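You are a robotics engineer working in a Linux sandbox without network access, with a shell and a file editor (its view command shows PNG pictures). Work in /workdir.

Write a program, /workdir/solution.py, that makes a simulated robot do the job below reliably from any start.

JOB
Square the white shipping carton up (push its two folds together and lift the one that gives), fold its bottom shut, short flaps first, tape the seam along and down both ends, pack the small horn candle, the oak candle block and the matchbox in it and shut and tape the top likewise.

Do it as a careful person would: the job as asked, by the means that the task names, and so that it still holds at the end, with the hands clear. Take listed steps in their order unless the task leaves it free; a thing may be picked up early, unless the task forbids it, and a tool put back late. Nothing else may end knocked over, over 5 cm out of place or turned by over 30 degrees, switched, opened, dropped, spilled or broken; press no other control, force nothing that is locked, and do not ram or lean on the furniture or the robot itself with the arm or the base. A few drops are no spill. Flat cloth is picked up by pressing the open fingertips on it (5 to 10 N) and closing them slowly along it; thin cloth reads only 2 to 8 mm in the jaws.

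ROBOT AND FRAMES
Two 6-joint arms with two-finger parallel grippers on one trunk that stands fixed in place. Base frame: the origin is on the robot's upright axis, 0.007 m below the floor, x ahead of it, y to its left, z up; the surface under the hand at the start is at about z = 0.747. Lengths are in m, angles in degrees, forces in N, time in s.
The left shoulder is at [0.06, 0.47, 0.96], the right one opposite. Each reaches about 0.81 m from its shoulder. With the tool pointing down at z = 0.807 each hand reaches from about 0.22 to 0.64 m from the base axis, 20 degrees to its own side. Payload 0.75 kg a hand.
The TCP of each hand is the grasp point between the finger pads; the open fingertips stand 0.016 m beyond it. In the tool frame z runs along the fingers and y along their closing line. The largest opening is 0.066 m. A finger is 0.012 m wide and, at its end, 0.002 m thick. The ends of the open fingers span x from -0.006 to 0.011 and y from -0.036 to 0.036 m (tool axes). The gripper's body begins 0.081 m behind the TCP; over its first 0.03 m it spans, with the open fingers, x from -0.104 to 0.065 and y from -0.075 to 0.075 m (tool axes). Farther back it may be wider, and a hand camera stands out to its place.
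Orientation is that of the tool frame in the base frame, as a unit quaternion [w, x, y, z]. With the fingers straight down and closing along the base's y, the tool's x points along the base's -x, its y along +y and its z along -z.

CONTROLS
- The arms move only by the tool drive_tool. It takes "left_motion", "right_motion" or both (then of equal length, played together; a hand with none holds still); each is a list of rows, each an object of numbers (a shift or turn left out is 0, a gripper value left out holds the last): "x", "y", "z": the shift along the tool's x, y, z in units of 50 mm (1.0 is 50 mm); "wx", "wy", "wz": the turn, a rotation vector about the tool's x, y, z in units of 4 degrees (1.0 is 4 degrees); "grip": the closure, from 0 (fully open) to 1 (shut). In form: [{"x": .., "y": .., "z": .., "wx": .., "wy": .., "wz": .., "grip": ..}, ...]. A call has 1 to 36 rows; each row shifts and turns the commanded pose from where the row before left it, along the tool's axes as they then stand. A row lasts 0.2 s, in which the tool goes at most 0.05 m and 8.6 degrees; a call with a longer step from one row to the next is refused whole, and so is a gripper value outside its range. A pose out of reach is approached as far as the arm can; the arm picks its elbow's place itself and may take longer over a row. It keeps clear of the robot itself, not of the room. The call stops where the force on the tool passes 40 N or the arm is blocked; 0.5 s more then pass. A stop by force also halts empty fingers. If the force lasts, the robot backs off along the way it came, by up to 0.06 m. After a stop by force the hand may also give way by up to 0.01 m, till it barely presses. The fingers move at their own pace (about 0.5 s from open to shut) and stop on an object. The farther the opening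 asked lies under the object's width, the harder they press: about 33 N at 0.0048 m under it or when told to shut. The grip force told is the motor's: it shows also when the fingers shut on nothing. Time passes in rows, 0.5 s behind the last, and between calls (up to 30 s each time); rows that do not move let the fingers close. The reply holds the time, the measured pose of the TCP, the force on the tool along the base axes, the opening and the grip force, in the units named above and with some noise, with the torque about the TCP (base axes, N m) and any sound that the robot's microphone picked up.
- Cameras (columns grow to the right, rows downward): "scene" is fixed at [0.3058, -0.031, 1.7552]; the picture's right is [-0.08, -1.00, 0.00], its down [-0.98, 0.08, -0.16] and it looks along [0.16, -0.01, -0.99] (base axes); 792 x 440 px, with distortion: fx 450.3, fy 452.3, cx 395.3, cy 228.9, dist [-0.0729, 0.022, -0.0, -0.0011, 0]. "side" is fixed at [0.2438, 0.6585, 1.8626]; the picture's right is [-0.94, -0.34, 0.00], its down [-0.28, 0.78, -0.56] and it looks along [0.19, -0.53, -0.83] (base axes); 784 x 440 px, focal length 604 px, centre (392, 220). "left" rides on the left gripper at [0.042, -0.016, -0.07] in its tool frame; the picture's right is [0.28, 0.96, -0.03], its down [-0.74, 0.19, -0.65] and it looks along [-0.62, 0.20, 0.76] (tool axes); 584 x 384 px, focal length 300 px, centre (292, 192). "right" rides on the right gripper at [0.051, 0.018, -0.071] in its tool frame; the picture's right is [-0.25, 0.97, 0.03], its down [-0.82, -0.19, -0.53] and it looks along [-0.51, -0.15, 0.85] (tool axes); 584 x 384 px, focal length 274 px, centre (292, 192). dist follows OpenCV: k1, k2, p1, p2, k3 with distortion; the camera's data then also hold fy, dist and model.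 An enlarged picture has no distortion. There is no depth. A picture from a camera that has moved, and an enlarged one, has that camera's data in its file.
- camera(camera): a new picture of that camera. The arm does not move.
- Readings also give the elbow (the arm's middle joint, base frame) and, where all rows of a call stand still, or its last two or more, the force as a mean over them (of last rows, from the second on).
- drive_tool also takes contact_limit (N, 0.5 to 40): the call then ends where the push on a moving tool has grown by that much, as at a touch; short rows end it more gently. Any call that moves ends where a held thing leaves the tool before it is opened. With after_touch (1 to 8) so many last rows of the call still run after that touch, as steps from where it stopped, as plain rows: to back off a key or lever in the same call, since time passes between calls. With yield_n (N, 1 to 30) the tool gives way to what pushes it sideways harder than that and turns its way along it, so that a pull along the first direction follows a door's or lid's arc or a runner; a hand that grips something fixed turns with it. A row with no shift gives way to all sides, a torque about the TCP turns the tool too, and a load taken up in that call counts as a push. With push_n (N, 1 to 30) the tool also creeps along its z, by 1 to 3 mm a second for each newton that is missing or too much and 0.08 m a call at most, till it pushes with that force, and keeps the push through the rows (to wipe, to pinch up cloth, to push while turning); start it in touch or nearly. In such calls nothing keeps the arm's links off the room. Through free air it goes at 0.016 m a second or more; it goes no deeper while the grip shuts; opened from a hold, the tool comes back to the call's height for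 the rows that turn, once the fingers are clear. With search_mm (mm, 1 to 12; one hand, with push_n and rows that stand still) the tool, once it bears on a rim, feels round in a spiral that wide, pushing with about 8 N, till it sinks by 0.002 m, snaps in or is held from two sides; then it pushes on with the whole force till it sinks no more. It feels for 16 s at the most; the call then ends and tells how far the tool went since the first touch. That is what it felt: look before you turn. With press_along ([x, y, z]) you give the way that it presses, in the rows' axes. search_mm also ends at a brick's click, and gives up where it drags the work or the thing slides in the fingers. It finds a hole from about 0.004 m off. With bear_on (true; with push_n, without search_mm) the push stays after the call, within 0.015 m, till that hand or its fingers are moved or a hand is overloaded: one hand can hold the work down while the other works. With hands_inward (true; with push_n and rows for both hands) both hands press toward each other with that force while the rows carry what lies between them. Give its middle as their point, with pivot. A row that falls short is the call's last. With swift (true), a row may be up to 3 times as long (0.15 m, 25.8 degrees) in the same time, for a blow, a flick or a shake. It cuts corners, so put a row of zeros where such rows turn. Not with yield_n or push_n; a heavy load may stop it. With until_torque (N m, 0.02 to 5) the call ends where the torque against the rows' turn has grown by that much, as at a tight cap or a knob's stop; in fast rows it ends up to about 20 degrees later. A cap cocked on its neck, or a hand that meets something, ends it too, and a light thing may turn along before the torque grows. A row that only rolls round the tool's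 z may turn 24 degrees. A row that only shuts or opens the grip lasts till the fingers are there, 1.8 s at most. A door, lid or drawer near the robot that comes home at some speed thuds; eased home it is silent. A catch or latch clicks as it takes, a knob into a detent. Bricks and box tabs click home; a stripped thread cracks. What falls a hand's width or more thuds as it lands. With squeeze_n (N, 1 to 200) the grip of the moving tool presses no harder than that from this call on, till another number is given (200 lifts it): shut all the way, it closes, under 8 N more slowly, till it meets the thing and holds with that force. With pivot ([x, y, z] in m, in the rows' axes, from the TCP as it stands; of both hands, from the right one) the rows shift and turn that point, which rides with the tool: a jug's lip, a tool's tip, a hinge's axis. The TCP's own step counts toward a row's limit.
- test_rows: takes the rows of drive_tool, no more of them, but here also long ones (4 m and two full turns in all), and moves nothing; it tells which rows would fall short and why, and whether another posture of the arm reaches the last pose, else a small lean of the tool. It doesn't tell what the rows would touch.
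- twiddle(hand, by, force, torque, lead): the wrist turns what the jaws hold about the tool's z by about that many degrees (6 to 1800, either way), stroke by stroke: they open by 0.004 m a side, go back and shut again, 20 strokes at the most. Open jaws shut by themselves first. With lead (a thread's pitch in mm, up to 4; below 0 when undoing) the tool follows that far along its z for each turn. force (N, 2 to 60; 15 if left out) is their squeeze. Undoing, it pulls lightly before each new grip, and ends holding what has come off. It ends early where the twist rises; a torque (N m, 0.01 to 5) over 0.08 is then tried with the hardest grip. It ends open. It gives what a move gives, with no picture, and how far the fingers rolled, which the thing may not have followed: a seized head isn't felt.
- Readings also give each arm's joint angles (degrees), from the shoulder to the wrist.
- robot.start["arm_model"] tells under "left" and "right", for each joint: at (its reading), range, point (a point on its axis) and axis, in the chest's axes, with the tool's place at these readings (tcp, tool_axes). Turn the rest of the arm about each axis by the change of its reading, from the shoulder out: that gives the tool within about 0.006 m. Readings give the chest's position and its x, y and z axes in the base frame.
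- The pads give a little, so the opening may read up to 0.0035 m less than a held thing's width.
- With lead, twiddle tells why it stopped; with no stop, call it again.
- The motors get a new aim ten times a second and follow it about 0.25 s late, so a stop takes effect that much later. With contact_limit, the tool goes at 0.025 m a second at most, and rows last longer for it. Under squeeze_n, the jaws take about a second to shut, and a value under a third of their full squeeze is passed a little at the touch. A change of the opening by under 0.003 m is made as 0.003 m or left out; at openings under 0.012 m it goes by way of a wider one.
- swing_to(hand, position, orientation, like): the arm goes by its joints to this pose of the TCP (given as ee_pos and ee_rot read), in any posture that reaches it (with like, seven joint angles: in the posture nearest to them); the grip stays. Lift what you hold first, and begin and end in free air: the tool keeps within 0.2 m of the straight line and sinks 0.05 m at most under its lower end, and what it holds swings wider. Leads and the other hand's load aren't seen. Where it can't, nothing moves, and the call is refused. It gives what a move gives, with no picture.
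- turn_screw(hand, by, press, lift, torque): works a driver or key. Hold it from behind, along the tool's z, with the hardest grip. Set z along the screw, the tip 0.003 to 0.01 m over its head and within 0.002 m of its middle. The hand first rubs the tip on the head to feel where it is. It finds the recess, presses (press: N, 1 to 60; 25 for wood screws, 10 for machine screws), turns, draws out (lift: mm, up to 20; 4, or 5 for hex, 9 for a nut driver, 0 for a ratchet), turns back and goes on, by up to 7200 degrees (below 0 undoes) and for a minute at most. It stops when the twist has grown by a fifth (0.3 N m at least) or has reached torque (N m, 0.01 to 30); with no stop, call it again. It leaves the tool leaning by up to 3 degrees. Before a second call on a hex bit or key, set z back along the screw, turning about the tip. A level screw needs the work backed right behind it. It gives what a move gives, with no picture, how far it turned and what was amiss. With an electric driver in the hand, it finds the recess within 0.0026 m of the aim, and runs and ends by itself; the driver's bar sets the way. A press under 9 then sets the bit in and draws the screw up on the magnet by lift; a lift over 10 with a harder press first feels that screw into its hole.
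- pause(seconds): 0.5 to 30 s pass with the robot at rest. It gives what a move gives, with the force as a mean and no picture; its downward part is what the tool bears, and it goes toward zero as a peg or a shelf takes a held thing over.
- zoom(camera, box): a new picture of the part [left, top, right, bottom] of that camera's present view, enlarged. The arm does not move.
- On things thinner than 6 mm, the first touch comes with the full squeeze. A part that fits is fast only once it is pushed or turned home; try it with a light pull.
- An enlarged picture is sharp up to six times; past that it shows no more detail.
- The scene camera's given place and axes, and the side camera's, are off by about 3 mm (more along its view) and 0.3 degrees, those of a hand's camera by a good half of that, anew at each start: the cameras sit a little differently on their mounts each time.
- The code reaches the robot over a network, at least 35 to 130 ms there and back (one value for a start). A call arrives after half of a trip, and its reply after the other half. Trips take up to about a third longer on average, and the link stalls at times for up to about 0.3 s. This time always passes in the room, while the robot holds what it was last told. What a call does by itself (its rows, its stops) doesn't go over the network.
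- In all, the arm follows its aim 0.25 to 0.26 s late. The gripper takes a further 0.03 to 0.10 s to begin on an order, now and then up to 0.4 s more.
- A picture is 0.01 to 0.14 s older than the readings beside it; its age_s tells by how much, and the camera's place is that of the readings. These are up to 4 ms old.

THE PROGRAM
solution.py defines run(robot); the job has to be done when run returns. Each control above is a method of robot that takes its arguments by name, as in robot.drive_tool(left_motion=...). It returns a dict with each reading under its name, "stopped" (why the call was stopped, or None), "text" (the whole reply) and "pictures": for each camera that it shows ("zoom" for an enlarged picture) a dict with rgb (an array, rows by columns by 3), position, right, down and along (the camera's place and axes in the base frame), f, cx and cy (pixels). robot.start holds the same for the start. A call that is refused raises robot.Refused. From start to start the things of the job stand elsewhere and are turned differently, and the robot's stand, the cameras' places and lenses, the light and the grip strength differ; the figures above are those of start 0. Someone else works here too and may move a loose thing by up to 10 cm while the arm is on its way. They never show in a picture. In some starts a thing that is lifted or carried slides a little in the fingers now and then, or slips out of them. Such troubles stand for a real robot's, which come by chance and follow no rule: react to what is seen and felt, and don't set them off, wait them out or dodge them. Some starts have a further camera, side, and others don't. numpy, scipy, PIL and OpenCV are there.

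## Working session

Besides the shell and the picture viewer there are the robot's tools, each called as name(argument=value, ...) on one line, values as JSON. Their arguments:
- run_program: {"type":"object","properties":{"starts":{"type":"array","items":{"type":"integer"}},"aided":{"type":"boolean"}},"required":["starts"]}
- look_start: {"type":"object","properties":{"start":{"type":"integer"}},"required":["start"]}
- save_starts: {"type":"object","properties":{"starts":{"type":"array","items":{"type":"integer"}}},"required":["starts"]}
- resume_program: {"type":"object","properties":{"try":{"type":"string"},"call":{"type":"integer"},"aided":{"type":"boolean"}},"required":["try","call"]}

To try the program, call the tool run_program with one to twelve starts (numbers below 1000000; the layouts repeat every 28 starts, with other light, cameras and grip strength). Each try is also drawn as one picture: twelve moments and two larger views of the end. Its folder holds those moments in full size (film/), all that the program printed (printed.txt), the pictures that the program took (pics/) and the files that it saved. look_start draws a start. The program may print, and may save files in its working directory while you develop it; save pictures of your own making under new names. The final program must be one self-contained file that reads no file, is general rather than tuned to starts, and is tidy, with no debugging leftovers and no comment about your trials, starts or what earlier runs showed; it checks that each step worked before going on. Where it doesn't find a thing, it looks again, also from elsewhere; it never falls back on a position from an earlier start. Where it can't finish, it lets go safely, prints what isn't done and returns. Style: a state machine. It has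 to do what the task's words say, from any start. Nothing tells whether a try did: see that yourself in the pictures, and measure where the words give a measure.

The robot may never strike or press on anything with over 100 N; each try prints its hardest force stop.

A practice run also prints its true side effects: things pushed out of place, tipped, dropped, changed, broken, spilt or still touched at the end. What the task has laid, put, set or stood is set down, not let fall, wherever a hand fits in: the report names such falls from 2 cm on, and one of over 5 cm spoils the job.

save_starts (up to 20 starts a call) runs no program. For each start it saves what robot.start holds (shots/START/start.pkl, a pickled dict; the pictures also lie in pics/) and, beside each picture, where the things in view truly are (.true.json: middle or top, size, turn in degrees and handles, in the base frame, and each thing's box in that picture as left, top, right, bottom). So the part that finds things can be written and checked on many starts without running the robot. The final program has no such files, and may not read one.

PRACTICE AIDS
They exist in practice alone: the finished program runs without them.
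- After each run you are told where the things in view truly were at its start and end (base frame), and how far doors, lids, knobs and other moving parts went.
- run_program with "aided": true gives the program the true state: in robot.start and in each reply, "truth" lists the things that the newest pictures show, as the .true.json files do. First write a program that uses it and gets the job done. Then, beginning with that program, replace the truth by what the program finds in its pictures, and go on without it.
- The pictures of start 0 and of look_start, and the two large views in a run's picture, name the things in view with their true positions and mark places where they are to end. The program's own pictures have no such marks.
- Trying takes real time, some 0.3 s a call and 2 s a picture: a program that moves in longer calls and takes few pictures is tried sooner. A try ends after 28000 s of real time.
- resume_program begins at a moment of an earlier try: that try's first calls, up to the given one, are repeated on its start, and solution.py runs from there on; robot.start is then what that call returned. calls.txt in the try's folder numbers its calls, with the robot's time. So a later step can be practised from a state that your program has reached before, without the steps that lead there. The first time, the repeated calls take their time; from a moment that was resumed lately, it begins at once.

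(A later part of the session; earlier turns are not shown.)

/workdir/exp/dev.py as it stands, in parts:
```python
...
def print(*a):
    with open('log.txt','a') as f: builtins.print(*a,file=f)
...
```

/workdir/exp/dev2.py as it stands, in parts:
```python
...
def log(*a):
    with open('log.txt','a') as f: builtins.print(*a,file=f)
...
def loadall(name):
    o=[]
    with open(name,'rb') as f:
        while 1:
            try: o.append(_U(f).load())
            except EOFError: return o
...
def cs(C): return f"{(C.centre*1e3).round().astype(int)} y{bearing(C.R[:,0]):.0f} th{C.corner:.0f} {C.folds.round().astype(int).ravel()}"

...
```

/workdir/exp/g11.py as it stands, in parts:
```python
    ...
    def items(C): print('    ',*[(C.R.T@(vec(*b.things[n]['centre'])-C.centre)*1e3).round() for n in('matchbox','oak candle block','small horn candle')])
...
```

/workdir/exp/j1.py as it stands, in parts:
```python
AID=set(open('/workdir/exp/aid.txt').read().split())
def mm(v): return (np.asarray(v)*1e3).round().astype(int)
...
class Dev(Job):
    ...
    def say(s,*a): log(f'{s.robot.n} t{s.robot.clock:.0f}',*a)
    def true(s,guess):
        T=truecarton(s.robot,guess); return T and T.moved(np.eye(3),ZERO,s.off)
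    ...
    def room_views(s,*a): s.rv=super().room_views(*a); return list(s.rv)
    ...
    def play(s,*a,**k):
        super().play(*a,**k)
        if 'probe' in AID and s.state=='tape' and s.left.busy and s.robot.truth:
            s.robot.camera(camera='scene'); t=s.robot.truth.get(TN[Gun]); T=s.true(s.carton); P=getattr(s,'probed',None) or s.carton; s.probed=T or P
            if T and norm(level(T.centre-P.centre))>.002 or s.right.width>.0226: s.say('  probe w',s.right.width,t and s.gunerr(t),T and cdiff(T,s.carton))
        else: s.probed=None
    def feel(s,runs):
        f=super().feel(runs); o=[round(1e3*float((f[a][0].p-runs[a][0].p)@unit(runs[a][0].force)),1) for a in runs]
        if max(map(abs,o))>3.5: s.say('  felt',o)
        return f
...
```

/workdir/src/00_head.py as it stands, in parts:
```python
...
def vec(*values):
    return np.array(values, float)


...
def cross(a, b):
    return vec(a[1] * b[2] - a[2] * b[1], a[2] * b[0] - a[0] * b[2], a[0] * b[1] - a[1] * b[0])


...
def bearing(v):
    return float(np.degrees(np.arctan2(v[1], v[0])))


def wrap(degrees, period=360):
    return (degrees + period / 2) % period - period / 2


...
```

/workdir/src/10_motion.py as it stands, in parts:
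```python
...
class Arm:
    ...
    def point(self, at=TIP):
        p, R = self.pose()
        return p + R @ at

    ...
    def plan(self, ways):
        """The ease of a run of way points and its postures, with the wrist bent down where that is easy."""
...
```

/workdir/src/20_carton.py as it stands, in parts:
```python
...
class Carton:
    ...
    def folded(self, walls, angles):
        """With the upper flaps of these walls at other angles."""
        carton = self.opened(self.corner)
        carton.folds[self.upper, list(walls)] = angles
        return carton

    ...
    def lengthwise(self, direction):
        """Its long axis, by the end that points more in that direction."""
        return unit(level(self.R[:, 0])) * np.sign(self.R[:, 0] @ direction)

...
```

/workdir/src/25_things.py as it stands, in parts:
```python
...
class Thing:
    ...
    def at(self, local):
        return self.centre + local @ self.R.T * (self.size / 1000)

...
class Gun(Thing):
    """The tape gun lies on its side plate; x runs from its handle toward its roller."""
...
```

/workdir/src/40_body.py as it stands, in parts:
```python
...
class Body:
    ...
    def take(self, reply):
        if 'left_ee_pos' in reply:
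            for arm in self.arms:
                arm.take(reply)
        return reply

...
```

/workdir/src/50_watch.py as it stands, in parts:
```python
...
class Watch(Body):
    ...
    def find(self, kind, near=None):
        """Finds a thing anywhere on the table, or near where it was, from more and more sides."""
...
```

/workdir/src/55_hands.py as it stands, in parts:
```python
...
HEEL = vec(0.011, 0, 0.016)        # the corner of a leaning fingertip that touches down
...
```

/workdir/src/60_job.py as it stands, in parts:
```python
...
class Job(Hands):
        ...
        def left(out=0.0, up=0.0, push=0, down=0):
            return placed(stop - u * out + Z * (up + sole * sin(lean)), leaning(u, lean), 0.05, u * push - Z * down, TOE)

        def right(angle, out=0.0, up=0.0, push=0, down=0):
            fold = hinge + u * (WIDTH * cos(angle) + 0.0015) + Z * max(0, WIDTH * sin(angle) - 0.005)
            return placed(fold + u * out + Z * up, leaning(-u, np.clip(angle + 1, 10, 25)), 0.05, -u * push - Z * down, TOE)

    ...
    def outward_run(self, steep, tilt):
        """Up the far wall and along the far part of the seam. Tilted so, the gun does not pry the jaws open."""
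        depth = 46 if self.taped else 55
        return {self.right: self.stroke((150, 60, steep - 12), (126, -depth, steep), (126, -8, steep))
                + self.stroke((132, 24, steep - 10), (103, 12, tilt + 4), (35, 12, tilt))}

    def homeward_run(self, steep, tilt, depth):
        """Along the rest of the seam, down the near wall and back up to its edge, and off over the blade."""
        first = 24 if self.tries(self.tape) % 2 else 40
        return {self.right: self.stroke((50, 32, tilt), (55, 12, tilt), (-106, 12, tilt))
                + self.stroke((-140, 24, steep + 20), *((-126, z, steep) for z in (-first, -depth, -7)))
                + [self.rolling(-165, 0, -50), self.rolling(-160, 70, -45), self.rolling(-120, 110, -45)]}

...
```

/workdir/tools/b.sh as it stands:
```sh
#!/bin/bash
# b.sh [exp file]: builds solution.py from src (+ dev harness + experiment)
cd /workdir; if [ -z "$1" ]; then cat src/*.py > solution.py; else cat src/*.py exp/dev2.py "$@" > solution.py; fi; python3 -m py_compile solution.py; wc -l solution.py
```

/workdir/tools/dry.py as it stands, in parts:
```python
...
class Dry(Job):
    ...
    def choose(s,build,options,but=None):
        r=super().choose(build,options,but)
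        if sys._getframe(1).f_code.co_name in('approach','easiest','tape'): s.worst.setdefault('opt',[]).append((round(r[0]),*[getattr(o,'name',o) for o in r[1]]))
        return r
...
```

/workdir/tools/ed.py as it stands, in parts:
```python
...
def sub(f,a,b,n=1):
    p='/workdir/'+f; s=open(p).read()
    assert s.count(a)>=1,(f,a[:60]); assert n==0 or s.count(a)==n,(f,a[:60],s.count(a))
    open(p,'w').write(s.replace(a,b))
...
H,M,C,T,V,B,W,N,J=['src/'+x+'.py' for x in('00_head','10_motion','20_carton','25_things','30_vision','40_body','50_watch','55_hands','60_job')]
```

```bash
cd /workdir && cat tools/env.py | cut -c1-200; cat > /tmp/a.py <<'E'
exec(open('/workdir/tools/env.py').read())
L=loadall('/workdir/runs/066_start218/rec.pkl')
job,n=loadall('/workdir/runs/066_start218/state_233_tape_416.1.pkl')[0]
C=job.carton; u=C.lengthwise(X); F=np.array([u,cross(Z,u),Z])
g=loadall('/workdir/runs/066_start218/guns.pkl')[0][2]
for i in range(272,300):
    l=L[i]
    if l[0] in('camera','zoom'): continue
    for a in job.arms: a.take(l[2])
    print(i+1,l[0],[k[:5]+str(len(v)) for k,v in l[1].items() if 'motion' in k],'L',(F@(job.left.point(HEEL)-C.lid)*1e3).round(),job.left.force,'R',(F@(job.right.point(g.at(Gun.roller+Z*29))-C.lid)*1e3).round(),job.right.force,np.degrees(job.right.read).round(),l[2]['text'].partition('heard:')[2].split('\n')[0])
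E
python3 /tmp/a.py
```

```text
import builtins,glob,pickle,sys,time,os,json
for _f in sorted(glob.glob('/workdir/src/*.py')): exec(compile(open(_f).read(),_f,'exec'))
np.set_printoptions(precision=4,suppress=True,linewidth=200)
def draw(v,shapes,scale=1,tag='',crop=None):
    im=cv2.resize(np.ascontiguousarray(v.rgb[...,::-1]),None,fx=scale,fy=scale,interpolation=cv2.INTER_CUBIC); v.place()
    for c in cv2.findContours(cv2.resize((v.free<.5).astype(np.uint8),im.shape[1::-1]),0,2)[0]: cv2.polylines(im,[c],1,(255,0,255),1)
    for s,col in zip(shapes,[(0,255,0),(0,255,255),(255,255,0),(0,0,255),(255,0,0)]*3):
        st=s.outline(v.eye); ok=s.visible(st,v.eye)
        for p in v.project(st[ok])[:,::2].reshape(-1,2): cv2.circle(im,tuple(((p+.5)*scale-.5).round().astype(int).tolist()),0 if scale<1.4 else 1,col,-1)
    if crop:
        c=(v.project(shapes[0].centre)+.5)*scale; im=cv2.getRectSubPix(im,(crop,crop),tuple(np.clip(c,0,3000).tolist()))
    cv2.putText(im,tag,(2,12),0,.45,(0,255,255)); return im
def mont(ims,cols,size=None,out='/workdir/v/a.jpg'):
    size=size or ims[0].shape[1::-1]; ims=[cv2.resize(i,size,interpolation=cv2.INTER_AREA) for i in ims]; ims+=[ims[0]*0]*(-len(ims)%cols)
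    cv2.imwrite(out,np.vstack([np.hstack(ims[i:i+cols]) for i in range(0,len(ims),cols)]),[1,93])
exec(compile(open('/workdir/exp/dev2.py').read(),'/workdir/exp/dev2.py','exec')); log=print
LAY=pickle.load(open('/workdir/shots/lay.pkl','rb'))
def start(s): return type('R',(),dict(start=pickle.load(open(f'/workdir/shots/{s}/start.pkl','rb'))))
def rect(v,O,e1,e2,r1,r2,res,dots=True):
    g1,g2=np.meshgrid(np.arange(r1[0],r1[1],res),np.arange(r2[0],r2[1],res)); v.place()
    im=np.ascontiguousarray(sample(v.rgb,v.project(O+g1[...,None]*e1+g2[...,None]*e2))[...,::-1])
    for a in range(int(np.ceil(r1[0]*100)),int(r1[1]*100)+1):
        for b in range(int(np.ceil(r2[0]*100)),int(r2[1]*100)+1):
            if dots: cv2.circle(im,(round((a/100-r1[0])/res),round((b/100-r2[0])/res)),3 if a==b==0 else 1 if a%5==b%5==0 else 0,(255,255,0),-1)
    return im
def survey(s,run='044'): return loadall(glob.glob(f'/workdir/runs/{run}_start{s}/survey.pkl')[0])[0]
def truth0(s):
    T={t['name']:t for t in LAY[s%28]['things']}
    if os.path.exists('/workdir/shots/more.pkl'): T=dict(pickle.load(open('/workdir/shots/more.pkl','rb')).get(s%28,{}),**T)
    return T
SURV=[('044',s) for s in (2,5,12,13,14,17,19,26)]+[('045',s) for s in (40,41,42,33)]
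def offset(b,s): return level(b.carton.centre-LAY[s%28]['flat'][0]-.185*LAY[s%28]['flat'][1])
class Dev(Job): pass
def replay_survey(run):
    f=f'/workdir/runs/{run}/survey2.pkl'
    if not os.path.exists(f):
        j=loadall(sorted(glob.glob(f'/workdir/runs/{run}/state_*'),key=lambda f:int(f.split('state_')[1].split('_')[0]))[0])[0][0]
        L=loadall(f'/workdir/runs/{run}/rec.pkl'); n=int([l for l in open(f'/workdir/runs/{run}/log.txt') if ' flat ' in l][0].split()[0])
        car=dict(j.stands,left=j.left,right=j.right); j.survey=[]
        for name,k,r in L[:n+1]:
            if 'left_ee_pos' in r:
                for a in j.arms: a.take(r)
            if name in('start','camera'): j.survey+=[View(p,car[c],j.arms) for c,p in unpack(r)['pictures'].items() if name=='start' or c==k['camera']]
        dump(j,f)
    return loadall(f)[0]
274 drive_tool [] L [-42.  -6.  -1.] [-0.1  0.  23.9] R [139.  -1.  -8.] [-19.   -0.9  -5.4] [  -1.   41.   58. -108.  -78.  -34.]  rip
276 drive_tool [] L [-42.  -6.  -1.] [-0.2 -1.  24.7] R [101.  -1.  23.] [15.7  5.3  1. ] [  23.    7.   82. -145.  -49.  -30.] 
278 drive_tool [] L [-42.  -6.  -1.] [-0.3  0.3 25.3] R [104.  -1.  25.] [ -6.1  -3.6 -11.1] [  23.    7.   82. -146.  -49.  -30.] 
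280 drive_tool [] L [-42.  -6.  -1.] [-0.5 -0.9 25.1] R [104.  -0.  25.] [-6.5 -4.6 -5.5] [  23.    7.   82. -146.  -48.  -29.] 
282 drive_tool [] L [-42.  -6.  -1.] [-1.7 -0.3 25. ] R [37. -1. 21.] [  2.    0.4 -11.5] [  35.    2.   88. -162.  -42.  -14.]  rip, rip
284 drive_tool [] L [-70.   0.  38.] [  8.3 -11.8  -1.1] R [37. -1. 21.] [  3.3  -0.8 -10.3] [  35.    2.   88. -162.  -42.  -14.] 
286 drive_tool [] L [-22.  55.  79.] [-14.9   9.9  -1.8] R [37. -1. 21.] [  1.   -0.6 -11.7] [  36.    2.   88. -162.  -42.  -14.] 
288 drive_tool [] L [-22.  55.  -1.] [ 0.8 -1.5 22.1] R [37. -1. 21.] [  2.1   0.1 -10.7] [  36.    2.   88. -162.  -42.  -14.] 
290 drive_tool [] L [-20.  60.  -3.] [ 4.7 -1.9 21.4] R [53. -6. 20.] [ -6.4 -13.9  -0.2] [ 52.   2. 158.  19. -42.   3.]  snap
291 drive_tool [] L [-19.  65.  -4.] [ 4.9 -1.5 21.2] R [53.  1. 33.] [  0.4   0.9 -10. ] [ 55.   1.  91. 150. -43.  16.] 
293 drive_tool [] L [-19.  65.  -4.] [ 5.4 -1.9 20.7] R [56.  2. 27.] [ 6.7 12.   0.1] [ 54.   1.  92. 150. -41.  16.] 
295 drive_tool [] L [-19.  65.  -4.] [ 5.6 -2.3 22.1] R [55.  0. 22.] [ 8.8 13.   0.1] [ 54.   1.  93. 150. -41.  16.] 
297 drive_tool [] L [-19.  65.  -4.] [ 5.3 -1.2 21.3] R [54. -2. 22.] [  1.6   1.6 -10.8] [ 54.   1.  93. 150. -41.  16.] 
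299 drive_tool [] L [-19.  65.  -3.] [ 5.8 -1.3 21.6] R [-107.   -2.   15.] [ 0.2 -2.2 -9.4] [ 77.  12.  80. 138. -59.  36.] 
```

```bash
cd /workdir && cat > /tmp/a.py <<'E'
exec(open('/workdir/tools/env.py').read())
for run in sorted(glob.glob('/workdir/runs/06[56]_*')):
    if not os.path.exists(run+'/guns.pkl'): continue
    G=loadall(run+'/guns.pkl')
    S=sorted(glob.glob(run+'/state_*_tape_*'),key=lambda f:int(f.split('state_')[1].split('_')[0]))
    job,n=loadall(S[0])[0]
    for views,g0,g,(p,R),t,off,C in G[:2]:
        job.carton=C.folded(range(4),90); job.right.grip=g
        mo,o=job.choose(job.outward_run,[(48, 44, 40, 35, 28), (0, -6, 6, 12)])
        mh,h=job.choose(job.homeward_run,[(-74, -70, -66, -62, -56), (-14, -20, -26, -32), (58, 48)])
        a=job.right.plan(job.outward_run(*o)[job.right])[1]; b=job.right.plan(job.homeward_run(*h)[job.right])[1]
        print(run[-12:],(C.centre[:2]*1e3).round(),round(wrap(bearing(C.R[:,0]),180)),round(mo),o,round(mh),h,np.degrees(a[-1][3:]).round() if a else None,np.degrees(b[0][3:]).round() if b else None)
E
python3 /tmp/a.py
```

```text
065_start178 [407. -85.] -40 4 (48, 6) 5 (-74, -20, 58) [ 16.  44. 160.] [150. -44.   7.]
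065_start178 [401. -85.] -40 5 (48, 0) 5 (-66, -14, 58) [ 10.  28. 161.] [156. -30.   6.]
065_start210 [404. -83.] -40 5 (48, 0) 5 (-74, -20, 58) [ 14.  41. 158.] [157. -40.   1.]
065_start210 [404. -86.] -40 5 (48, 0) 5 (-66, -20, 48) [ 23.  30. 147.] [151. -28.   8.]
065_start212 [407. -86.] -40 5 (48, 6) 5 (-74, -20, 58) [ 22.  45. 157.] [156. -41.   4.]
065_start212 [402. -86.] -40 5 (48, 0) 5 (-66, -20, 48) [ 18.  28. 156.] [146. -28.  16.]
065_start214 [403. -83.] -41 5 (48, 6) 5 (-74, -20, 58) [ 25.  41. 156.] [154. -36.   8.]
065_start214 [404. -86.] -41 5 (48, 0) 5 (-62, -20, 48) [ 25.  26. 150.] [145. -22.  18.]
065_start215 [406. -83.] -41 4 (48, 6) 5 (-74, -20, 58) [ 25.  45. 156.] [159. -42.   4.]
065_start215 [407. -82.] -40 5 (48, 0) 5 (-74, -20, 58) [ 17.  39. 160.] [159. -38.   4.]
065_start216 [408. -86.] -41 5 (48, 0) 5 (-74, -20, 58) [ 12.  37. 161.] [153. -39.   5.]
065_start216 [409. -85.] -41 5 (48, 0) 5 (-62, -14, 58) [ 21.  23. 151.] [160. -23.   4.]
065_start217 [408. -85.] -42 5 (48, 6) 5 (-74, -20, 58) [ 21.  43. 157.] [153. -42.   5.]
065_start217 [404. -85.] -41 5 (48, 0) 5 (-66, -20, 58) [ 18.  28. 154.] [146. -29.  15.]
066_start213 [403. -85.] -41 5 (48, 0) 5 (-74, -20, 58) [ 16.  38. 160.] [157. -38.   3.]
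066_start213 [397. -90.] -36 5 (48, 0) 5 (-66, -20, 48) [ 31.  28. 140.] [154. -22.   5.]
066_start218 [406. -85.] -41 4 (48, 0) 5 (-74, -26, 58) [-161.  -42.  -14.] [150. -43.  16.]
066_start218 [372.  46.] -88 5 (28, 0) -90 (-74, -14, 58) [ -43.   78. -106.] None
066_start219 [404. -87.] -42 5 (48, 6) 5 (-74, -20, 58) [ 19.  41. 161.] [150. -39.  10.]
066_start219 [403. -87.] -40 5 (48, 0) 5 (-66, -14, 58) [ 15.  26. 158.] [159. -25.   6.]
066_start220 [404. -86.] -41 5 (48, 6) 5 (-74, -20, 58) [ 21.  41. 158.] [153. -41.   7.]
066_start222 [407. -83.] -41 5 (48, 0) 5 (-74, -20, 58) [ 14.  41. 160.] [157. -38.   4.]
066_start222 [404. -84.] -41 5 (48, 0) 5 (-62, -20, 58) [ 21.  27. 153.] [146. -26.  16.]
066_start226 [403. -89.] -41 5 (48, 0) 5 (-74, -20, 58) [ 14.  37. 158.] [155. -39.   3.]
066_start226 [403. -85.] -40 5 (35, 0) 5 (-66, -20, 48) [ 23.  24. 146.] [146. -26.  12.]
066_start229 [409. -86.] -41 5 (48, 0) 5 (-74, -20, 58) [ 15.  39. 156.] [157. -40.  -1.]
```

```bash
cd /workdir && grep -A14 "turn_over" runs/066_start220/log.txt | head -24 | cut -c1-200; grep -A14 "turn_over" runs/066_start229/log.txt | head -24 | cut -c1-200; cat tools/turnlog2.py; python3 tools/turnlog2.py 066; ls runs/066_start220/film
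```

```text
361 t600 turn_over
  ! 391 heard: thud
398 t664  see [354 -13 800] y-94 th88 [90 90 90 90  4  0 -1  0] 0.78/120 d[0 1 0] r[0 0 0] c0 f[0 0 3 2]
398 t664 flare
398 t664   tight -90 [0, 0]
398 t664 TROUBLE the work is out of reach ['approach']
398 t664 recover
409 t676  see [354 -13 800] y-94 th88 [90 90 90 90  4  0 -1  0] 0.78/152 d[0 0 0] r[0 0 0] c0 f[0 1 2 1]
409 t676 flare
409 t676   tight -90 [0, 0]
409 t676 TROUBLE the work is out of reach ['approach']
409 t676 recover
420 t685  see [354 -13 800] y-94 th88 [90 90 90 90  4  0 -1  0] 0.79/150 d[0 0 0] r[0 0 0] c0 f[0 1 2 1]
420 t685 flare
420 t685   tight -90 [0, 0]
431 t724 turn_over
STOPPED 449 758.9 stopped in row 22 (left hand): the held thing left the tool; the commanded pose is now the measured one
  ! 449 heard: thud
451 t761 TROUBLE stopped in row 22 (left hand): the held thing left the tool; the commanded pose is now the measured one ['move', 'play', 'play']
451 t761 recover
465 t777  see [465 -13 819] y36 th87 [90 90 90 90  4  2  6  1] 0.54/185 d[ 1 -2  1] r[-104  147   -1] c-0 f[0 0 0 0]
465 t777 align
483 t805  see [482 -28 819] y35 th88 [90 90 90 90  5  2  6  1] 0.51/158 d[ 1 -1  0] r[-104  146   -1] c-1 f[0 0 0 0]
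483 t805  glance moved d[ 17 -14   0] r[0 0 0] c-0 f[ 0 -1  0  1] d[ 1 -1  0] r[-104  146   -1] c-1 f[0 0 0 0]
501 t828  see [462 -85 819] y30 th88 [90 90 90 90  5  2  6  1] 0.51/136 d[ 1 -1  1] r[-91 155  -1] c-0 f[-3  0  0  1]
501 t828  glance moved d[-20 -57   1] r[ 0  0 -5] c0 f[0 0 0 1] d[ 1 -1  1] r[-91 155  -1] c-0 f[-3  0  0  1]
512 t846   felt [11.5, 4.5]
523 t867  see [462 -86 819] y30 th88 [90 90 90 90  5  0  6  1] 0.59/153 d[ 0 -1  1] r[  90 -156    0] c-0 f[-3  2  0  1]
523 t867 align
534 t884   felt [10.2, 2.8]
exec(open('/workdir/tools/env.py').read())
for f in sorted(sum((glob.glob(f'/workdir/runs/{a}*/state_*_turn_over_*') for a in sys.argv[1:]),[])):
    run=f.split('/')[-2]; L=loadall(f'/workdir/runs/{run}/rec.pkl'); i0=int(f.split('state_')[1].split('_')[0])
    job=loadall(f)[0][0]; C=job.carton; u=C.lengthwise(X); F=np.array([u,cross(Z,u),Z]); O=level(C.centre)+Z*job.table
    k=next(i for i in range(i0+1,len(L)) if L[i][1].get('squeeze_n')==200); o=[]
    for i in (k-2,k-1,k):
        for a in job.arms: a.take(L[i][2])
        l,r=job.arms; I=lambda v:','.join(str(int(round(x))) for x in v)
        o.append(f"L{I(F@(l.point()-O)*1e3)} F{I(F@l.force)} R{I(F@(r.point(HEEL)-O)*1e3)} F{I(F@r.force)}")
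    print(run[-7:],f'th{C.corner:.0f} p{np.degrees(np.arcsin(-l.pose()[1][2,2])):.0f}',o[0],'|',o[1],'| w',l.width)
tart213 th88 p31 L-124,68,30 F0,-1,1 R2,49,194 F-1,15,-1 | L-91,69,14 F-19,5,9 R4,20,177 F4,3,17 | w 0.0048
tart219 th87 p31 L-125,69,30 F-6,2,6 R0,50,193 F-1,15,2 | L-89,70,13 F-23,4,10 R4,21,177 F4,5,19 | w 0.0052
tart220 th89 p31 L-128,68,30 F-7,2,6 R-2,50,195 F-1,1,4 | L-91,70,13 F-21,4,10 R0,21,177 F4,2,19 | w 0.0051
tart222 th88 p31 L-125,68,29 F-1,1,3 R0,51,195 F-1,-6,-3 | L-90,69,14 F-20,5,9 R2,23,176 F3,6,19 | w 0.0047
tart226 th87 p31 L-124,68,29 F-7,0,3 R1,51,195 F0,3,-4 | L-88,70,13 F-21,5,10 R6,20,177 F4,4,18 | w 0.0047
tart229 th88 p42 L-126,65,29 F-7,1,6 R0,49,194 F0,15,0 | L-90,63,16 F-25,3,16 R16,17,176 F7,0,19 | w 0.0026
00_0s.png
01_45s.png
02_110s.png
03_190s.png
04_310s.png
05_501s.png
06_521s.png
07_537s.png
08_547s.png
09_557s.png
10_631s.png
11_743s.png
```

```bash
cd /workdir && cat > /tmp/a.py <<'E'
exec(open('/workdir/tools/env.py').read())
for run in sys.argv[1:]:
    f=sorted(glob.glob(f'/workdir/runs/{run}/state_*_turn_over_*'))[0]
    L=loadall(f'/workdir/runs/{run}/rec.pkl'); i0=int(f.split('state_')[1].split('_')[0])
    job=loadall(f)[0][0]; I=lambda v:','.join(str(int(round(x))) for x in v)
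    print(run,job.table)
    k=next(i for i in range(i0+1,len(L)) if L[i][1].get('squeeze_n')==200)
    for i in range(k,min(len(L),k+24)):
        l=L[i]
        if l[0] in('camera','zoom'): break
        for a in job.arms: a.take(l[2])
        a,b=job.arms
        print(i,l[0][:5],[k[:1]+str(len(v)) for k,v in l[1].items() if 'motion' in k],'L',I(a.point()*1e3),'F',I(a.force),a.width,a.squeeze,'R',I(b.point()*1e3),I(b.force),b.width,l[2]['text'].partition('heard:')[2].split('\n')[0])
E
python3 /tmp/a.py 066_start220 066_start229 066_start222
```

```text
066_start220 0.7471070921539724
374 drive [] L 379,21,760 F -9,11,5 0.0051 32.8 R 422,-65,927 6,2,18 0.0599 
375 drive [] L 383,23,761 F -5,5,5 0.003 33.4 R 409,-80,1014 1,0,-5 0.0599 
376 drive [] L 383,23,761 F -3,5,6 0.003 33.0 R 401,-399,1003 8,3,3 0.0599 
377 drive [] L 384,22,811 F 4,-6,-10 0.003 33.7 R 400,-399,1003 8,2,2 0.0599 
378 drive [] L 350,-122,1002 F 3,-16,-5 0.0029 32.6 R 400,-399,1003 7,3,2 0.0599 
379 drive [] L 361,-91,1019 F 4,-15,-4 0.0029 33.2 R 400,-399,1003 7,3,2 0.0599 
380 drive [] L 311,-88,922 F 0,-11,1 0.0034 32.8 R 400,-399,1003 8,3,2 0.0599 
381 drive [] L 310,-87,922 F 1,-10,1 0.0034 33.3 R 400,-399,1003 7,3,3 0.0599 
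382 drive [] L 310,-87,922 F 0,-11,1 0.0034 32.9 R 434,-135,1047 -10,-12,-7 0.0498 
383 drive [] L 310,-87,922 F 1,-10,0 0.0034 33.1 R 443,-138,1007 12,12,3 0.0498 
384 drive [] L 310,-87,922 F 1,-10,1 0.0034 32.8 R 452,-140,960 1,0,4 0.0498 
385 drive [] L 310,-87,921 F 0,-10,1 0.0034 32.4 R 452,-141,956 4,5,3 0.0 
386 drive [] L 309,-86,916 F 1,-9,-1 0.0144 0.1 R 452,-141,956 3,5,3 0.0 
387 drive [] L 275,-71,986 F 0,0,-6 0.0144 0.1 R 452,-141,956 3,5,2 0.0 
388 drive [] L 275,-71,986 F 1,0,-6 0.0144 0.0 R 452,-141,956 -3,-3,1 0.03 
389 drive [] L 275,-71,986 F 2,-1,-6 0.0144 0.0 R 442,-137,1011 -1,0,-4 0.03 
390 drive [] L 274,-71,986 F 1,0,-6 0.0144 0.1 R 307,-143,1028 6,6,3 0.0659 
391 drive [] L 253,-61,1037 F 1,-8,-4 0.0655 0.0 R 306,-142,1028 7,8,4 0.0659  thud
392 swing [] L 241,-63,1087 F 3,-10,0 0.0655 0.0 R 306,-142,1028 6,8,3 0.0659 
393 drive [] L 332,57,1038 F -7,9,-4 0.0655 0.0 R 306,-142,1028 6,8,3 0.0659 
394 pause [] L 333,57,1038 F -8,9,-5 0.0655 0.0 R 306,-142,1028 6,8,4 0.0659 
066_start229 0.7401320926969752
445 drive [] L 385,20,756 F -12,12,8 0.0026 33.3 R 439,-77,920 6,-2,17 0.059 
446 drive [] L 387,19,756 F -5,6,7 0.002 32.7 R 418,-84,1004 0,-1,-6 0.0596 
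447 drive [] L 387,19,756 F -5,6,7 0.002 33.3 R 403,-401,1003 9,4,2 0.0596 
448 drive [] L 387,19,804 F 4,-7,-9 0.0022 32.2 R 403,-401,1003 8,2,3 0.0596 
449 drive [] L 332,-146,883 F -1,3,1 0.0 25.5 R 402,-401,1003 -1,0,-1 0.0596  thud
450 swing [] L 334,-147,884 F 2,-13,-4 0.0 25.7 R 402,-400,1003 -4,-1,-1 0.0596 
451 swing [] L 334,-146,885 F 3,-10,-4 0.0 25.2 R 403,-401,1003 7,1,2 0.0596 
452 swing [] L 336,-146,886 F 1,-7,-4 0.0 25.6 R 403,-401,1003 8,2,2 0.0596 
453 swing [] L 336,-146,886 F 1,-6,-3 0.0 25.5 R 403,-401,1003 3,2,1 0.0596 
454 drive [] L 337,-146,886 F 0,-7,-3 0.016 0.2 R 403,-401,1003 5,2,1 0.0596 
455 drive [] L 301,-127,924 F 4,-12,-6 0.016 0.2 R 403,-401,1003 4,1,1 0.0596 
456 drive [] L 301,-126,923 F 3,-13,-6 0.016 0.1 R 404,-402,1003 6,1,3 0.0656 
457 drive [] L 252,-209,1029 F -1,-3,-4 0.0656 0.0 R 404,-402,1003 6,2,2 0.0656 
458 swing [] L 238,-209,1045 F -1,-2,-4 0.0656 0.1 R 404,-402,1003 7,2,1 0.0656 
459 drive [] L 303,42,1082 F 0,-2,-5 0.0656 0.1 R 404,-402,1003 7,1,2 0.0656 
460 drive [] L 303,43,1082 F 0,-3,-4 0.0656 0.2 R 293,-198,1093 -5,-6,-6 0.0656 
461 pause [] L 303,43,1082 F 1,-2,-4 0.0656 0.1 R 293,-198,1093 -5,-6,-6 0.0656 
066_start222 0.7352690301038396
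416 drive [] L 383,21,749 F -8,9,7 0.0047 22.9 R 430,-64,915 7,4,17 0.06 
417 drive [] L 387,23,750 F -3,6,4 0.0029 22.5 R 416,-78,1000 0,1,-5 0.0599 
418 drive [] L 388,23,750 F -5,7,4 0.0029 23.1 R 401,-399,1005 8,3,2 0.0599 
419 drive [] L 389,22,801 F 4,-8,-9 0.0029 23.5 R 401,-399,1005 8,3,2 0.0599 
420 drive [] L 353,-122,992 F 2,-16,-5 0.0027 23.2 R 401,-399,1005 8,3,3 0.0599 
421 drive [] L 363,-90,1009 F 2,-13,-6 0.0027 23.5 R 401,-399,1005 9,3,2 0.0599 
422 drive [] L 311,-84,904 F 0,-6,-3 0.0027 22.6 R 401,-399,1005 9,4,3 0.0599 
423 drive [] L 311,-84,904 F 0,-2,-2 0.0027 22.5 R 401,-399,1005 8,4,2 0.0599 
424 drive [] L 311,-83,903 F 0,-4,-3 0.0027 23.3 R 436,-130,1035 -10,-12,-6 0.05 
425 drive [] L 311,-83,903 F 0,-3,-2 0.0027 22.4 R 443,-132,998 7,7,3 0.05 
426 drive [] L 311,-83,903 F 0,-3,-2 0.0027 22.9 R 446,-134,995 -12,-11,-4 0.05 
427 drive [] L 311,-83,903 F 0,-2,-3 0.0027 23.9 R 456,-136,947 1,1,3 0.05 
428 drive [] L 311,-83,903 F -1,-2,-2 0.0027 23.0 R 457,-137,946 -2,-1,2 0.0 
429 drive [] L 310,-84,903 F 1,-11,-2 0.0137 0.0 R 457,-137,946 -1,0,2 0.0 
430 drive [] L 278,-68,978 F 1,0,-7 0.0137 0.1 R 457,-137,946 -2,0,3 0.0 
431 drive [] L 278,-68,978 F 1,0,-7 0.0137 0.2 R 458,-138,945 2,3,4 0.03 
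432 drive [] L 278,-68,978 F 0,0,-7 0.0137 0.0 R 447,-134,1002 -1,-1,-5 0.03 
433 drive [] L 278,-68,978 F 1,0,-7 0.0137 0.1 R 322,-150,1023 7,8,2 0.0659 
434 drive [] L 187,-49,1211 F -3,8,1 0.0659 0.1 R 322,-149,1023 6,9,2 0.0659 
435 swing [] L 176,-74,1202 F -4,8,-2 0.0659 0.0 R 322,-150,1023 7,7,3 0.0659 
436 drive [] L 325,61,1025 F -7,10,-4 0.0659 0.2 R 322,-150,1023 6,7,3 0.0659 
437 pause [] L 325,61,1025 F -6,10,-6 0.0659 0.0 R 322,-150,1023 6,8,2 0.0659 
```

```bash
cd /workdir && cat > tools/turnlog3.py <<'E'
exec(open('/workdir/tools/env.py').read())
for f in sorted(sum((glob.glob(f'/workdir/runs/{a}*/state_*_turn_over_*') for a in sys.argv[1:]),[])):
    run=f.split('/')[-2]; L=loadall(f'/workdir/runs/{run}/rec.pkl'); i0=int(f.split('state_')[1].split('_')[0])
    job=loadall(f)[0][0]; I=lambda v:','.join(str(int(round(x))) for x in v)
    ks=[i for i in range(i0+1,min(len(L),i0+45)) if L[i][1].get('squeeze_n')==200][:3]
    if len(ks)<3: print(run,'-'); continue
    for a in job.arms: a.take(L[ks[2]][2])
    a,b=job.arms; O=Z*job.table
    s=next((l for l in open(f'/workdir/runs/{run}/log.txt') if ' see [' in l and int(l.split()[0])>ks[2]),'')
    print(run[:3],run[-3:],'w',L[ks[0]][2]['left_width'],a.width,b.width,'L',I((a.point()-O)*1e3),I(a.force),'R',I((b.point()-O)*1e3),s[s.find('['):s.find(' d[')])
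E
python3 tools/turnlog3.py 06[1256] 
```

```text
062 179 w 0.0041 0.0029 0.0 L 311,-85,171 0,-11,-2 R 458,-137,211 [375 -30 792] y-34 th87 [90 90 90 90  3  0 -1  1] 0.77/157
062 180 w 0.005 0.0033 0.0 L 311,-85,179 -1,-7,2 R 456,-137,210 [341 -20 789] y-54 th87 [90 90 90 90  4  0 -1  1] 0.81/127
062 181 w 0.0038 0.0026 0.0 L 308,-84,168 1,-11,-2 R 453,-138,210 [390 -33 796] y-29 th87 [90 90 90 90  4  0 -1  1] 0.79/130
062 183 w 0.0046 0.0033 0.0 L 309,-86,176 1,-9,0 R 454,-139,209 [340 -13 790] y-54 th87 [90 90 90 90  4  0 -1  1] 0.73/177
062 195 w 0.0 0.016 0.0657 L 362,43,77 5,-8,-7 R 443,-78,181 [ 408 -118  872] y-43 th87 [90 90 90 90  3  0 -1  0] 0.61/229
062 195 w 0.0034 0.0023 0.0 L 313,-81,166 2,-8,-4 R 460,-134,209 [439 -38 798] y-22 th87 [90 90 90 90  6  0 -2  2] 0.73/153
065 178 w 0.0052 0.0029 0.0 L 311,-83,169 1,-10,-2 R 458,-137,209 [346 -30 797] y-53 th87 [90 90 90 90  5  0 -1  0] 0.77/123
065 210 w 0.0051 0.0037 0.0 L 311,-85,176 0,-9,0 R 457,-139,210 [335 -20 786] y-55 th87 [90 90 90 90  4  0 -1  1] 0.76/167
065 212 w 0.0051 0.0026 0.0 L 312,-84,172 2,-11,-2 R 458,-137,209 [334 -29 800] y-57 th87 [90 90 90 90  4  0 -1  0] 0.79/108
065 214 w 0.0048 0.0026 0.0 L 310,-85,169 1,-9,-3 R 456,-136,210 [341  -2 786] y-57 th87 [90 90 90 90  1  0 -1  1] 0.76/117
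065 215 w 0.0049 0.0036 0.0 L 307,-86,174 0,-10,0 R 453,-139,209 [325 -12 789] y-52 th87 [90 90 90 90  4  0 -1  0] 0.80/121
065 216 w 0.004 0.0027 0.0 L 311,-84,167 1,-8,-4 R 456,-133,215 [388 -28 783] y-32 th87 [90 90 90 90  4  0 -1  1] 0.70/117
065 217 w 0.0049 0.0035 0.0 L 312,-87,178 0,-10,2 R 456,-141,209 [334 -25 796] y-54 th87 [90 90 90 90  4  0 -1  0] 0.71/150
066 213 w 0.0048 0.0026 0.0 L 311,-84,171 1,-11,-1 R 457,-137,210 [341 -13 792] y-53 th87 [90 90 90 90  1  0 -1  1] 0.72/97
066 219 w 0.0052 0.0038 0.0 L 310,-86,173 1,-10,0 R 456,-140,210 [329 -21 800] y-53 th87 [90 90 90 90  3  0 -1  0] 0.72/151
066 220 w 0.0051 0.0034 0.0 L 310,-87,174 0,-10,1 R 452,-141,209 [354 -13 800] y-94 th88 [90 90 90 90  4  0 -1  0] 0.78/120
066 222 w 0.0047 0.0027 0.0 L 311,-83,168 -1,-2,-2 R 457,-137,211 [351 -16 788] y-52 th87 [90 90 90 90  1  0 -1  1] 0.79/124
066 226 w 0.0047 0.0032 0.0 L 310,-86,172 1,-8,0 R 455,-139,210 [339 -19 790] y-51 th88 [90 90 90 90  4  0 -1  1] 0.75/111
066 229 w 0.0026 0.016 0.0656 L 301,-126,183 3,-13,-6 R 404,-402,263 [465 -13 819] y36 th87 [90 90 90 90  4  2  6  1] 0.54/185
```

```bash
cd /workdir && sed -n 372,396p runs/066_start220/calls.txt | cut -c1-100; cat exp/dev2.py | cut -c1-220; ls exp
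```

```text
372 611.5 s drive_tool
373 615.3 s drive_tool
374 616.4 s drive_tool
375 618.8 s drive_tool
376 621.6 s drive_tool
377 623.2 s drive_tool
378 631.0 s drive_tool
379 632.3 s drive_tool
380 637.5 s drive_tool
381 638.5 s drive_tool
382 641.0 s drive_tool
383 642.2 s drive_tool
384 643.8 s drive_tool
385 645.1 s drive_tool
386 646.3 s drive_tool
387 648.6 s drive_tool
388 649.8 s drive_tool
389 651.0 s drive_tool
390 653.8 s drive_tool
391 656.5 s drive_tool
392 657.6 s swing_to
393 663.4 s drive_tool
394 664.5 s pause
395 664.6 s camera
396 664.7 s camera

import pickle, json, builtins, glob, copy, time, os, io, traceback
from scipy.optimize import least_squares
np.set_printoptions(precision=4, suppress=True, linewidth=220)
def log(*a):
    with open('log.txt','a') as f: builtins.print(*a,file=f)
class _P(pickle.Pickler):
    def persistent_id(s,o):
        if isinstance(o,type) and globals().get(o.__name__) is o: return o.__name__
        if isinstance(o,Rec): return 'ROBOT'
class _U(pickle.Unpickler):
    def persistent_load(s,n): return globals().get(n)
def dump(o,name):
    with open(name,'ab') as f: _P(f).dump(o)
def loadall(name):
    o=[]
    with open(name,'rb') as f:
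        while 1:
            try: o.append(_U(f).load())
            except EOFError: return o
def unpack(r):
    return dict(r,pictures={n:dict(p,rgb=cv2.imdecode(p['rgb'],1)) for n,p in r['pictures'].items()})
class Rec:
    """records every call; keeps the newest truth"""
    def __init__(s,robot):
        s.robot=robot; s.start=robot.start; s.Refused=robot.Refused; s.truth={}; s.clock=0; s.n=0; s.note('start',{},robot.start)
    def note(s,name,kw,r):
        s.clock=r.get('clock',s.clock)
        for t in r.get('truth') or []: s.truth[t['name'].replace('white shipping carton','').strip() or 'c']=dict(t,at=s.n)
        if name in('drive_tool','swing_to'): s.moved=s.n
        if r.get('stopped') and 'contact_limit' not in kw: log('STOPPED',s.n,s.clock,r['stopped'][:130])
        ex=[l for l in r['text'].split('\n') if l.strip() and not l.startswith(('left_','right_','chest','clock','stop','taken')) and 'joints allow' not in l and 'cx and cy' not in l]
        if ex and name!='start': log('  !',s.n,' | '.join(ex)[:200])
        if not isinstance(s.robot,Replay):
            dump((name,{k:v for k,v in kw.items() if 'motion' not in k},dict(r,pictures={n:dict(p,rgb=cv2.imencode('.png',np.asarray(p['rgb']),[16,1])[1]) for n,p in (r.get('pictures') or {}).items()})),'rec.pkl')
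    def __getattr__(s,name):
        if name=='moved': return 0
        if name.startswith('__'): raise AttributeError(name)
        def call(**kw):
            try: r=getattr(s.robot,name)(**kw)
            except s.Refused as e: log('  REFUSED',name,str(e)[:260],np.round(kw.get('like',[])).tolist()); raise
            s.n+=1; s.note(name,kw,r); return r
        return call
class Replay:
    replay=True
    class Refused(Exception): pass
    def __init__(s,folder,at=1): s.L=loadall(folder+'/rec.pkl'); s.start=unpack(s.L[0][2]); s.i=at
    def __getattr__(s,name):
        def call(**kw):
            n,_,r=s.L[s.i]; assert n==name,(s.i,n,name); s.i+=1; return unpack(r)
        return call
WN=['front','right','back','left']
def truecarton(rec,guess):
    T={n:t for n,t in rec.truth.items() if t['at']>rec.moved}
    names=['c','right wall','back wall','left wall']+[f'{w} {e} flap' for e in('bottom','top') for w in WN]
    if sum(n in T for n in names)<3: return None
    folds=guess.folds.copy(); th=guess.corner
    for i,n in enumerate(names):
        if n in T and i>3: folds.flat[i-4]=T[n]['now']
        elif n in T and i: th=180-T[n]['now'] if i==2 else T[n]['now']
    mk=lambda x: Carton(guess.centre+x[:3],exp_rot(x[3:])@guess.R,th,folds)
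    def res(x):
        C=mk(x); B=C.boxes; return np.concatenate([B[i].centre-T[n]['centre'] for i,n in enumerate(names) if n in T]+[C.flap((i-4)%4,(i-4)//4).hinge-T[n]['pivot'] for i,n in enumerate(names) if n in T and i>3]+[x[3:]*1e-
    return mk(least_squares(res,np.zeros(6)).x)
def cs(C): return f"{(C.centre*1e3).round().astype(int)} y{bearing(C.R[:,0]):.0f} th{C.corner:.0f} {C.folds.round().astype(int).ravel()}"

def _gs(s): return dict(s.__dict__,rgb=cv2.imencode('.png',s.rgb,[16,1])[1],free=cv2.imencode('.png',s.free.astype(np.uint8))[1])
def _ss(s,d):
    s.__dict__.update(d); s.rgb=cv2.imdecode(s.rgb,1); s.free=cv2.imdecode(s.free,0).astype(np.float32)
View.__getstate__=_gs; View.__setstate__=_ss
TN={Horn:'small horn candle',Block:'oak candle block',Matchbox:'matchbox',Gun:'red tape gun'}
def truething(kind,t):
    G=vec(*t['centre']); y=t['yaw']
    if kind is Horn: k=t['size'][2]/.125; return Horn(G+(heading(y)*-.019+heading(y-90)*.020-Z*.014)*k,turn(Z,y-90),k)
    if kind is Gun: return Gun(G-heading(y)*.042+heading(y-90)*.017-Z*.029,turn(Z,y))
    return kind(G-Z*t['size'][2]/2,turn(Z,y),t['size'][1]*1e3/kind.breadth)
def tdiff(a,t,off=ZERO): return f"{((a.centre-t.centre-off)@t.R*1e3).round(1)} y{wrap(bearing(a.R[:,0])-bearing(t.R[:,0]),a.symmetry):.1f} k{a.size/t.size:.3f}"
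View.screens=[]
aid.txt
bak058
bak059
bak064
bak065
dev.py
dev2.py
drag.py
e1.py
e2.py
e3.py
e4.py
e5.py
e6.py
e7.py
f1.py
f10.py
f11.py
f12.py
f2.py
f3.py
f4.py
f5.py
f6.py
f7.py
f8.py
f9.py
g1.py
g10.py
g11.py
g2.py
g3.py
g4.py
g5.py
g6.py
g7.py
g8.py
g9.py
h1.py
h2.py
j1.py
lib.py
nw.py
nw.txt
nw2.py
old_55_hands.py
old_60_job.py
op.py
```

View /workdir/runs/066_start220/film/10_631s.png

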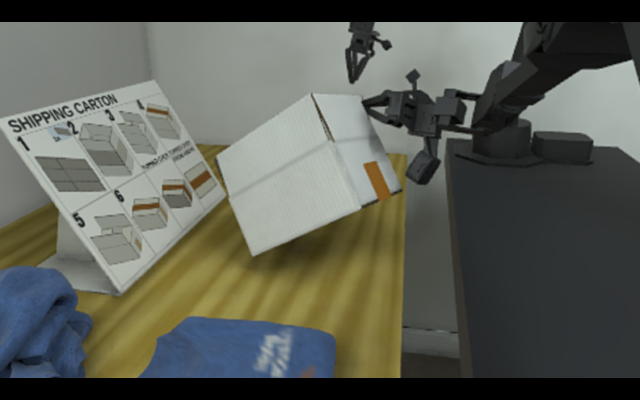

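```bash
cd /workdir
cat > /tmp/e.py <<'E'
exec(open('/workdir/tools/ed.py').read())
sub('/workdir/exp/j1.py',"""        else: s.probed=None
""","""        else: s.probed=None
        if 'film_'+s.state in AID:
            s.room_views(vec(.4,-.04,.85),.25); T=s.true(s.carton); s.say('  film',T and cs(T),T and T.R[:,2].round(2),[(mm(a.point()).tolist(),a.width) for a in s.arms])
""")
E
cat tools/ed.py; python3 /tmp/e.py; echo "film_turn_over stop_flare" > exp/aid.txt; tools/b.sh exp/j1.py
```

```text
import re
def sub(f,a,b,n=1):
    p='/workdir/'+f; s=open(p).read()
    assert s.count(a)>=1,(f,a[:60]); assert n==0 or s.count(a)==n,(f,a[:60],s.count(a))
    open(p,'w').write(s.replace(a,b))
def between(f,a,b,new):
    p='/workdir/'+f; s=open(p).read(); assert s.count(a)==1,(f,a,s.count(a)); i=s.index(a); j=s.index(b,i+1) if b else len(s)
    open(p,'w').write(s[:i]+new+s[j:])
H,M,C,T,V,B,W,N,J=['src/'+x+'.py' for x in('00_head','10_motion','20_carton','25_things','30_vision','40_body','50_watch','55_hands','60_job')]
2518 solution.pyTraceback (most recent call last):
  File "/tmp/e.py", line 2, in <module>
    sub('/workdir/exp/j1.py',"""        else: s.probed=None
    ~~~^^^^^^^^^^^^^^^^^^^^^^^^^^^^^^^^^^^^^^^^^^^^^^^^^^^^
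    ""","""        else: s.probed=None
    ^^^^^^^^^^^^^^^^^^^^^^^^^^^^^^^^^^
            if 'film_'+s.state in AID:
            ^^^^^^^^^^^^^^^^^^^^^^^^^^
                s.room_views(vec(.4,-.04,.85),.25); T=s.true(s.carton); s.say('  film',T and cs(T),T and T.R[:,2].round(2),[(mm(a.point()).tolist(),a.width) for a in s.arms])
                ^^^^^^^^^^^^^^^^^^^^^^^^^^^^^^^^^^^^^^^^^^^^^^^^^^^^^^^^^^^^^^^^^^^^^^^^^^^^^^^^^^^^^^^^^^^^^^^^^^^^^^^^^^^^^^^^^^^^^^^^^^^^^^^^^^^^^^^^^^^^^^^^^^^^^^^^^^^^^^
    """)
    ^^^^
  File "<string>", line 3, in sub
FileNotFoundError: [Errno 2] No such file or directory: '/workdir//workdir/exp/j1.py'
```

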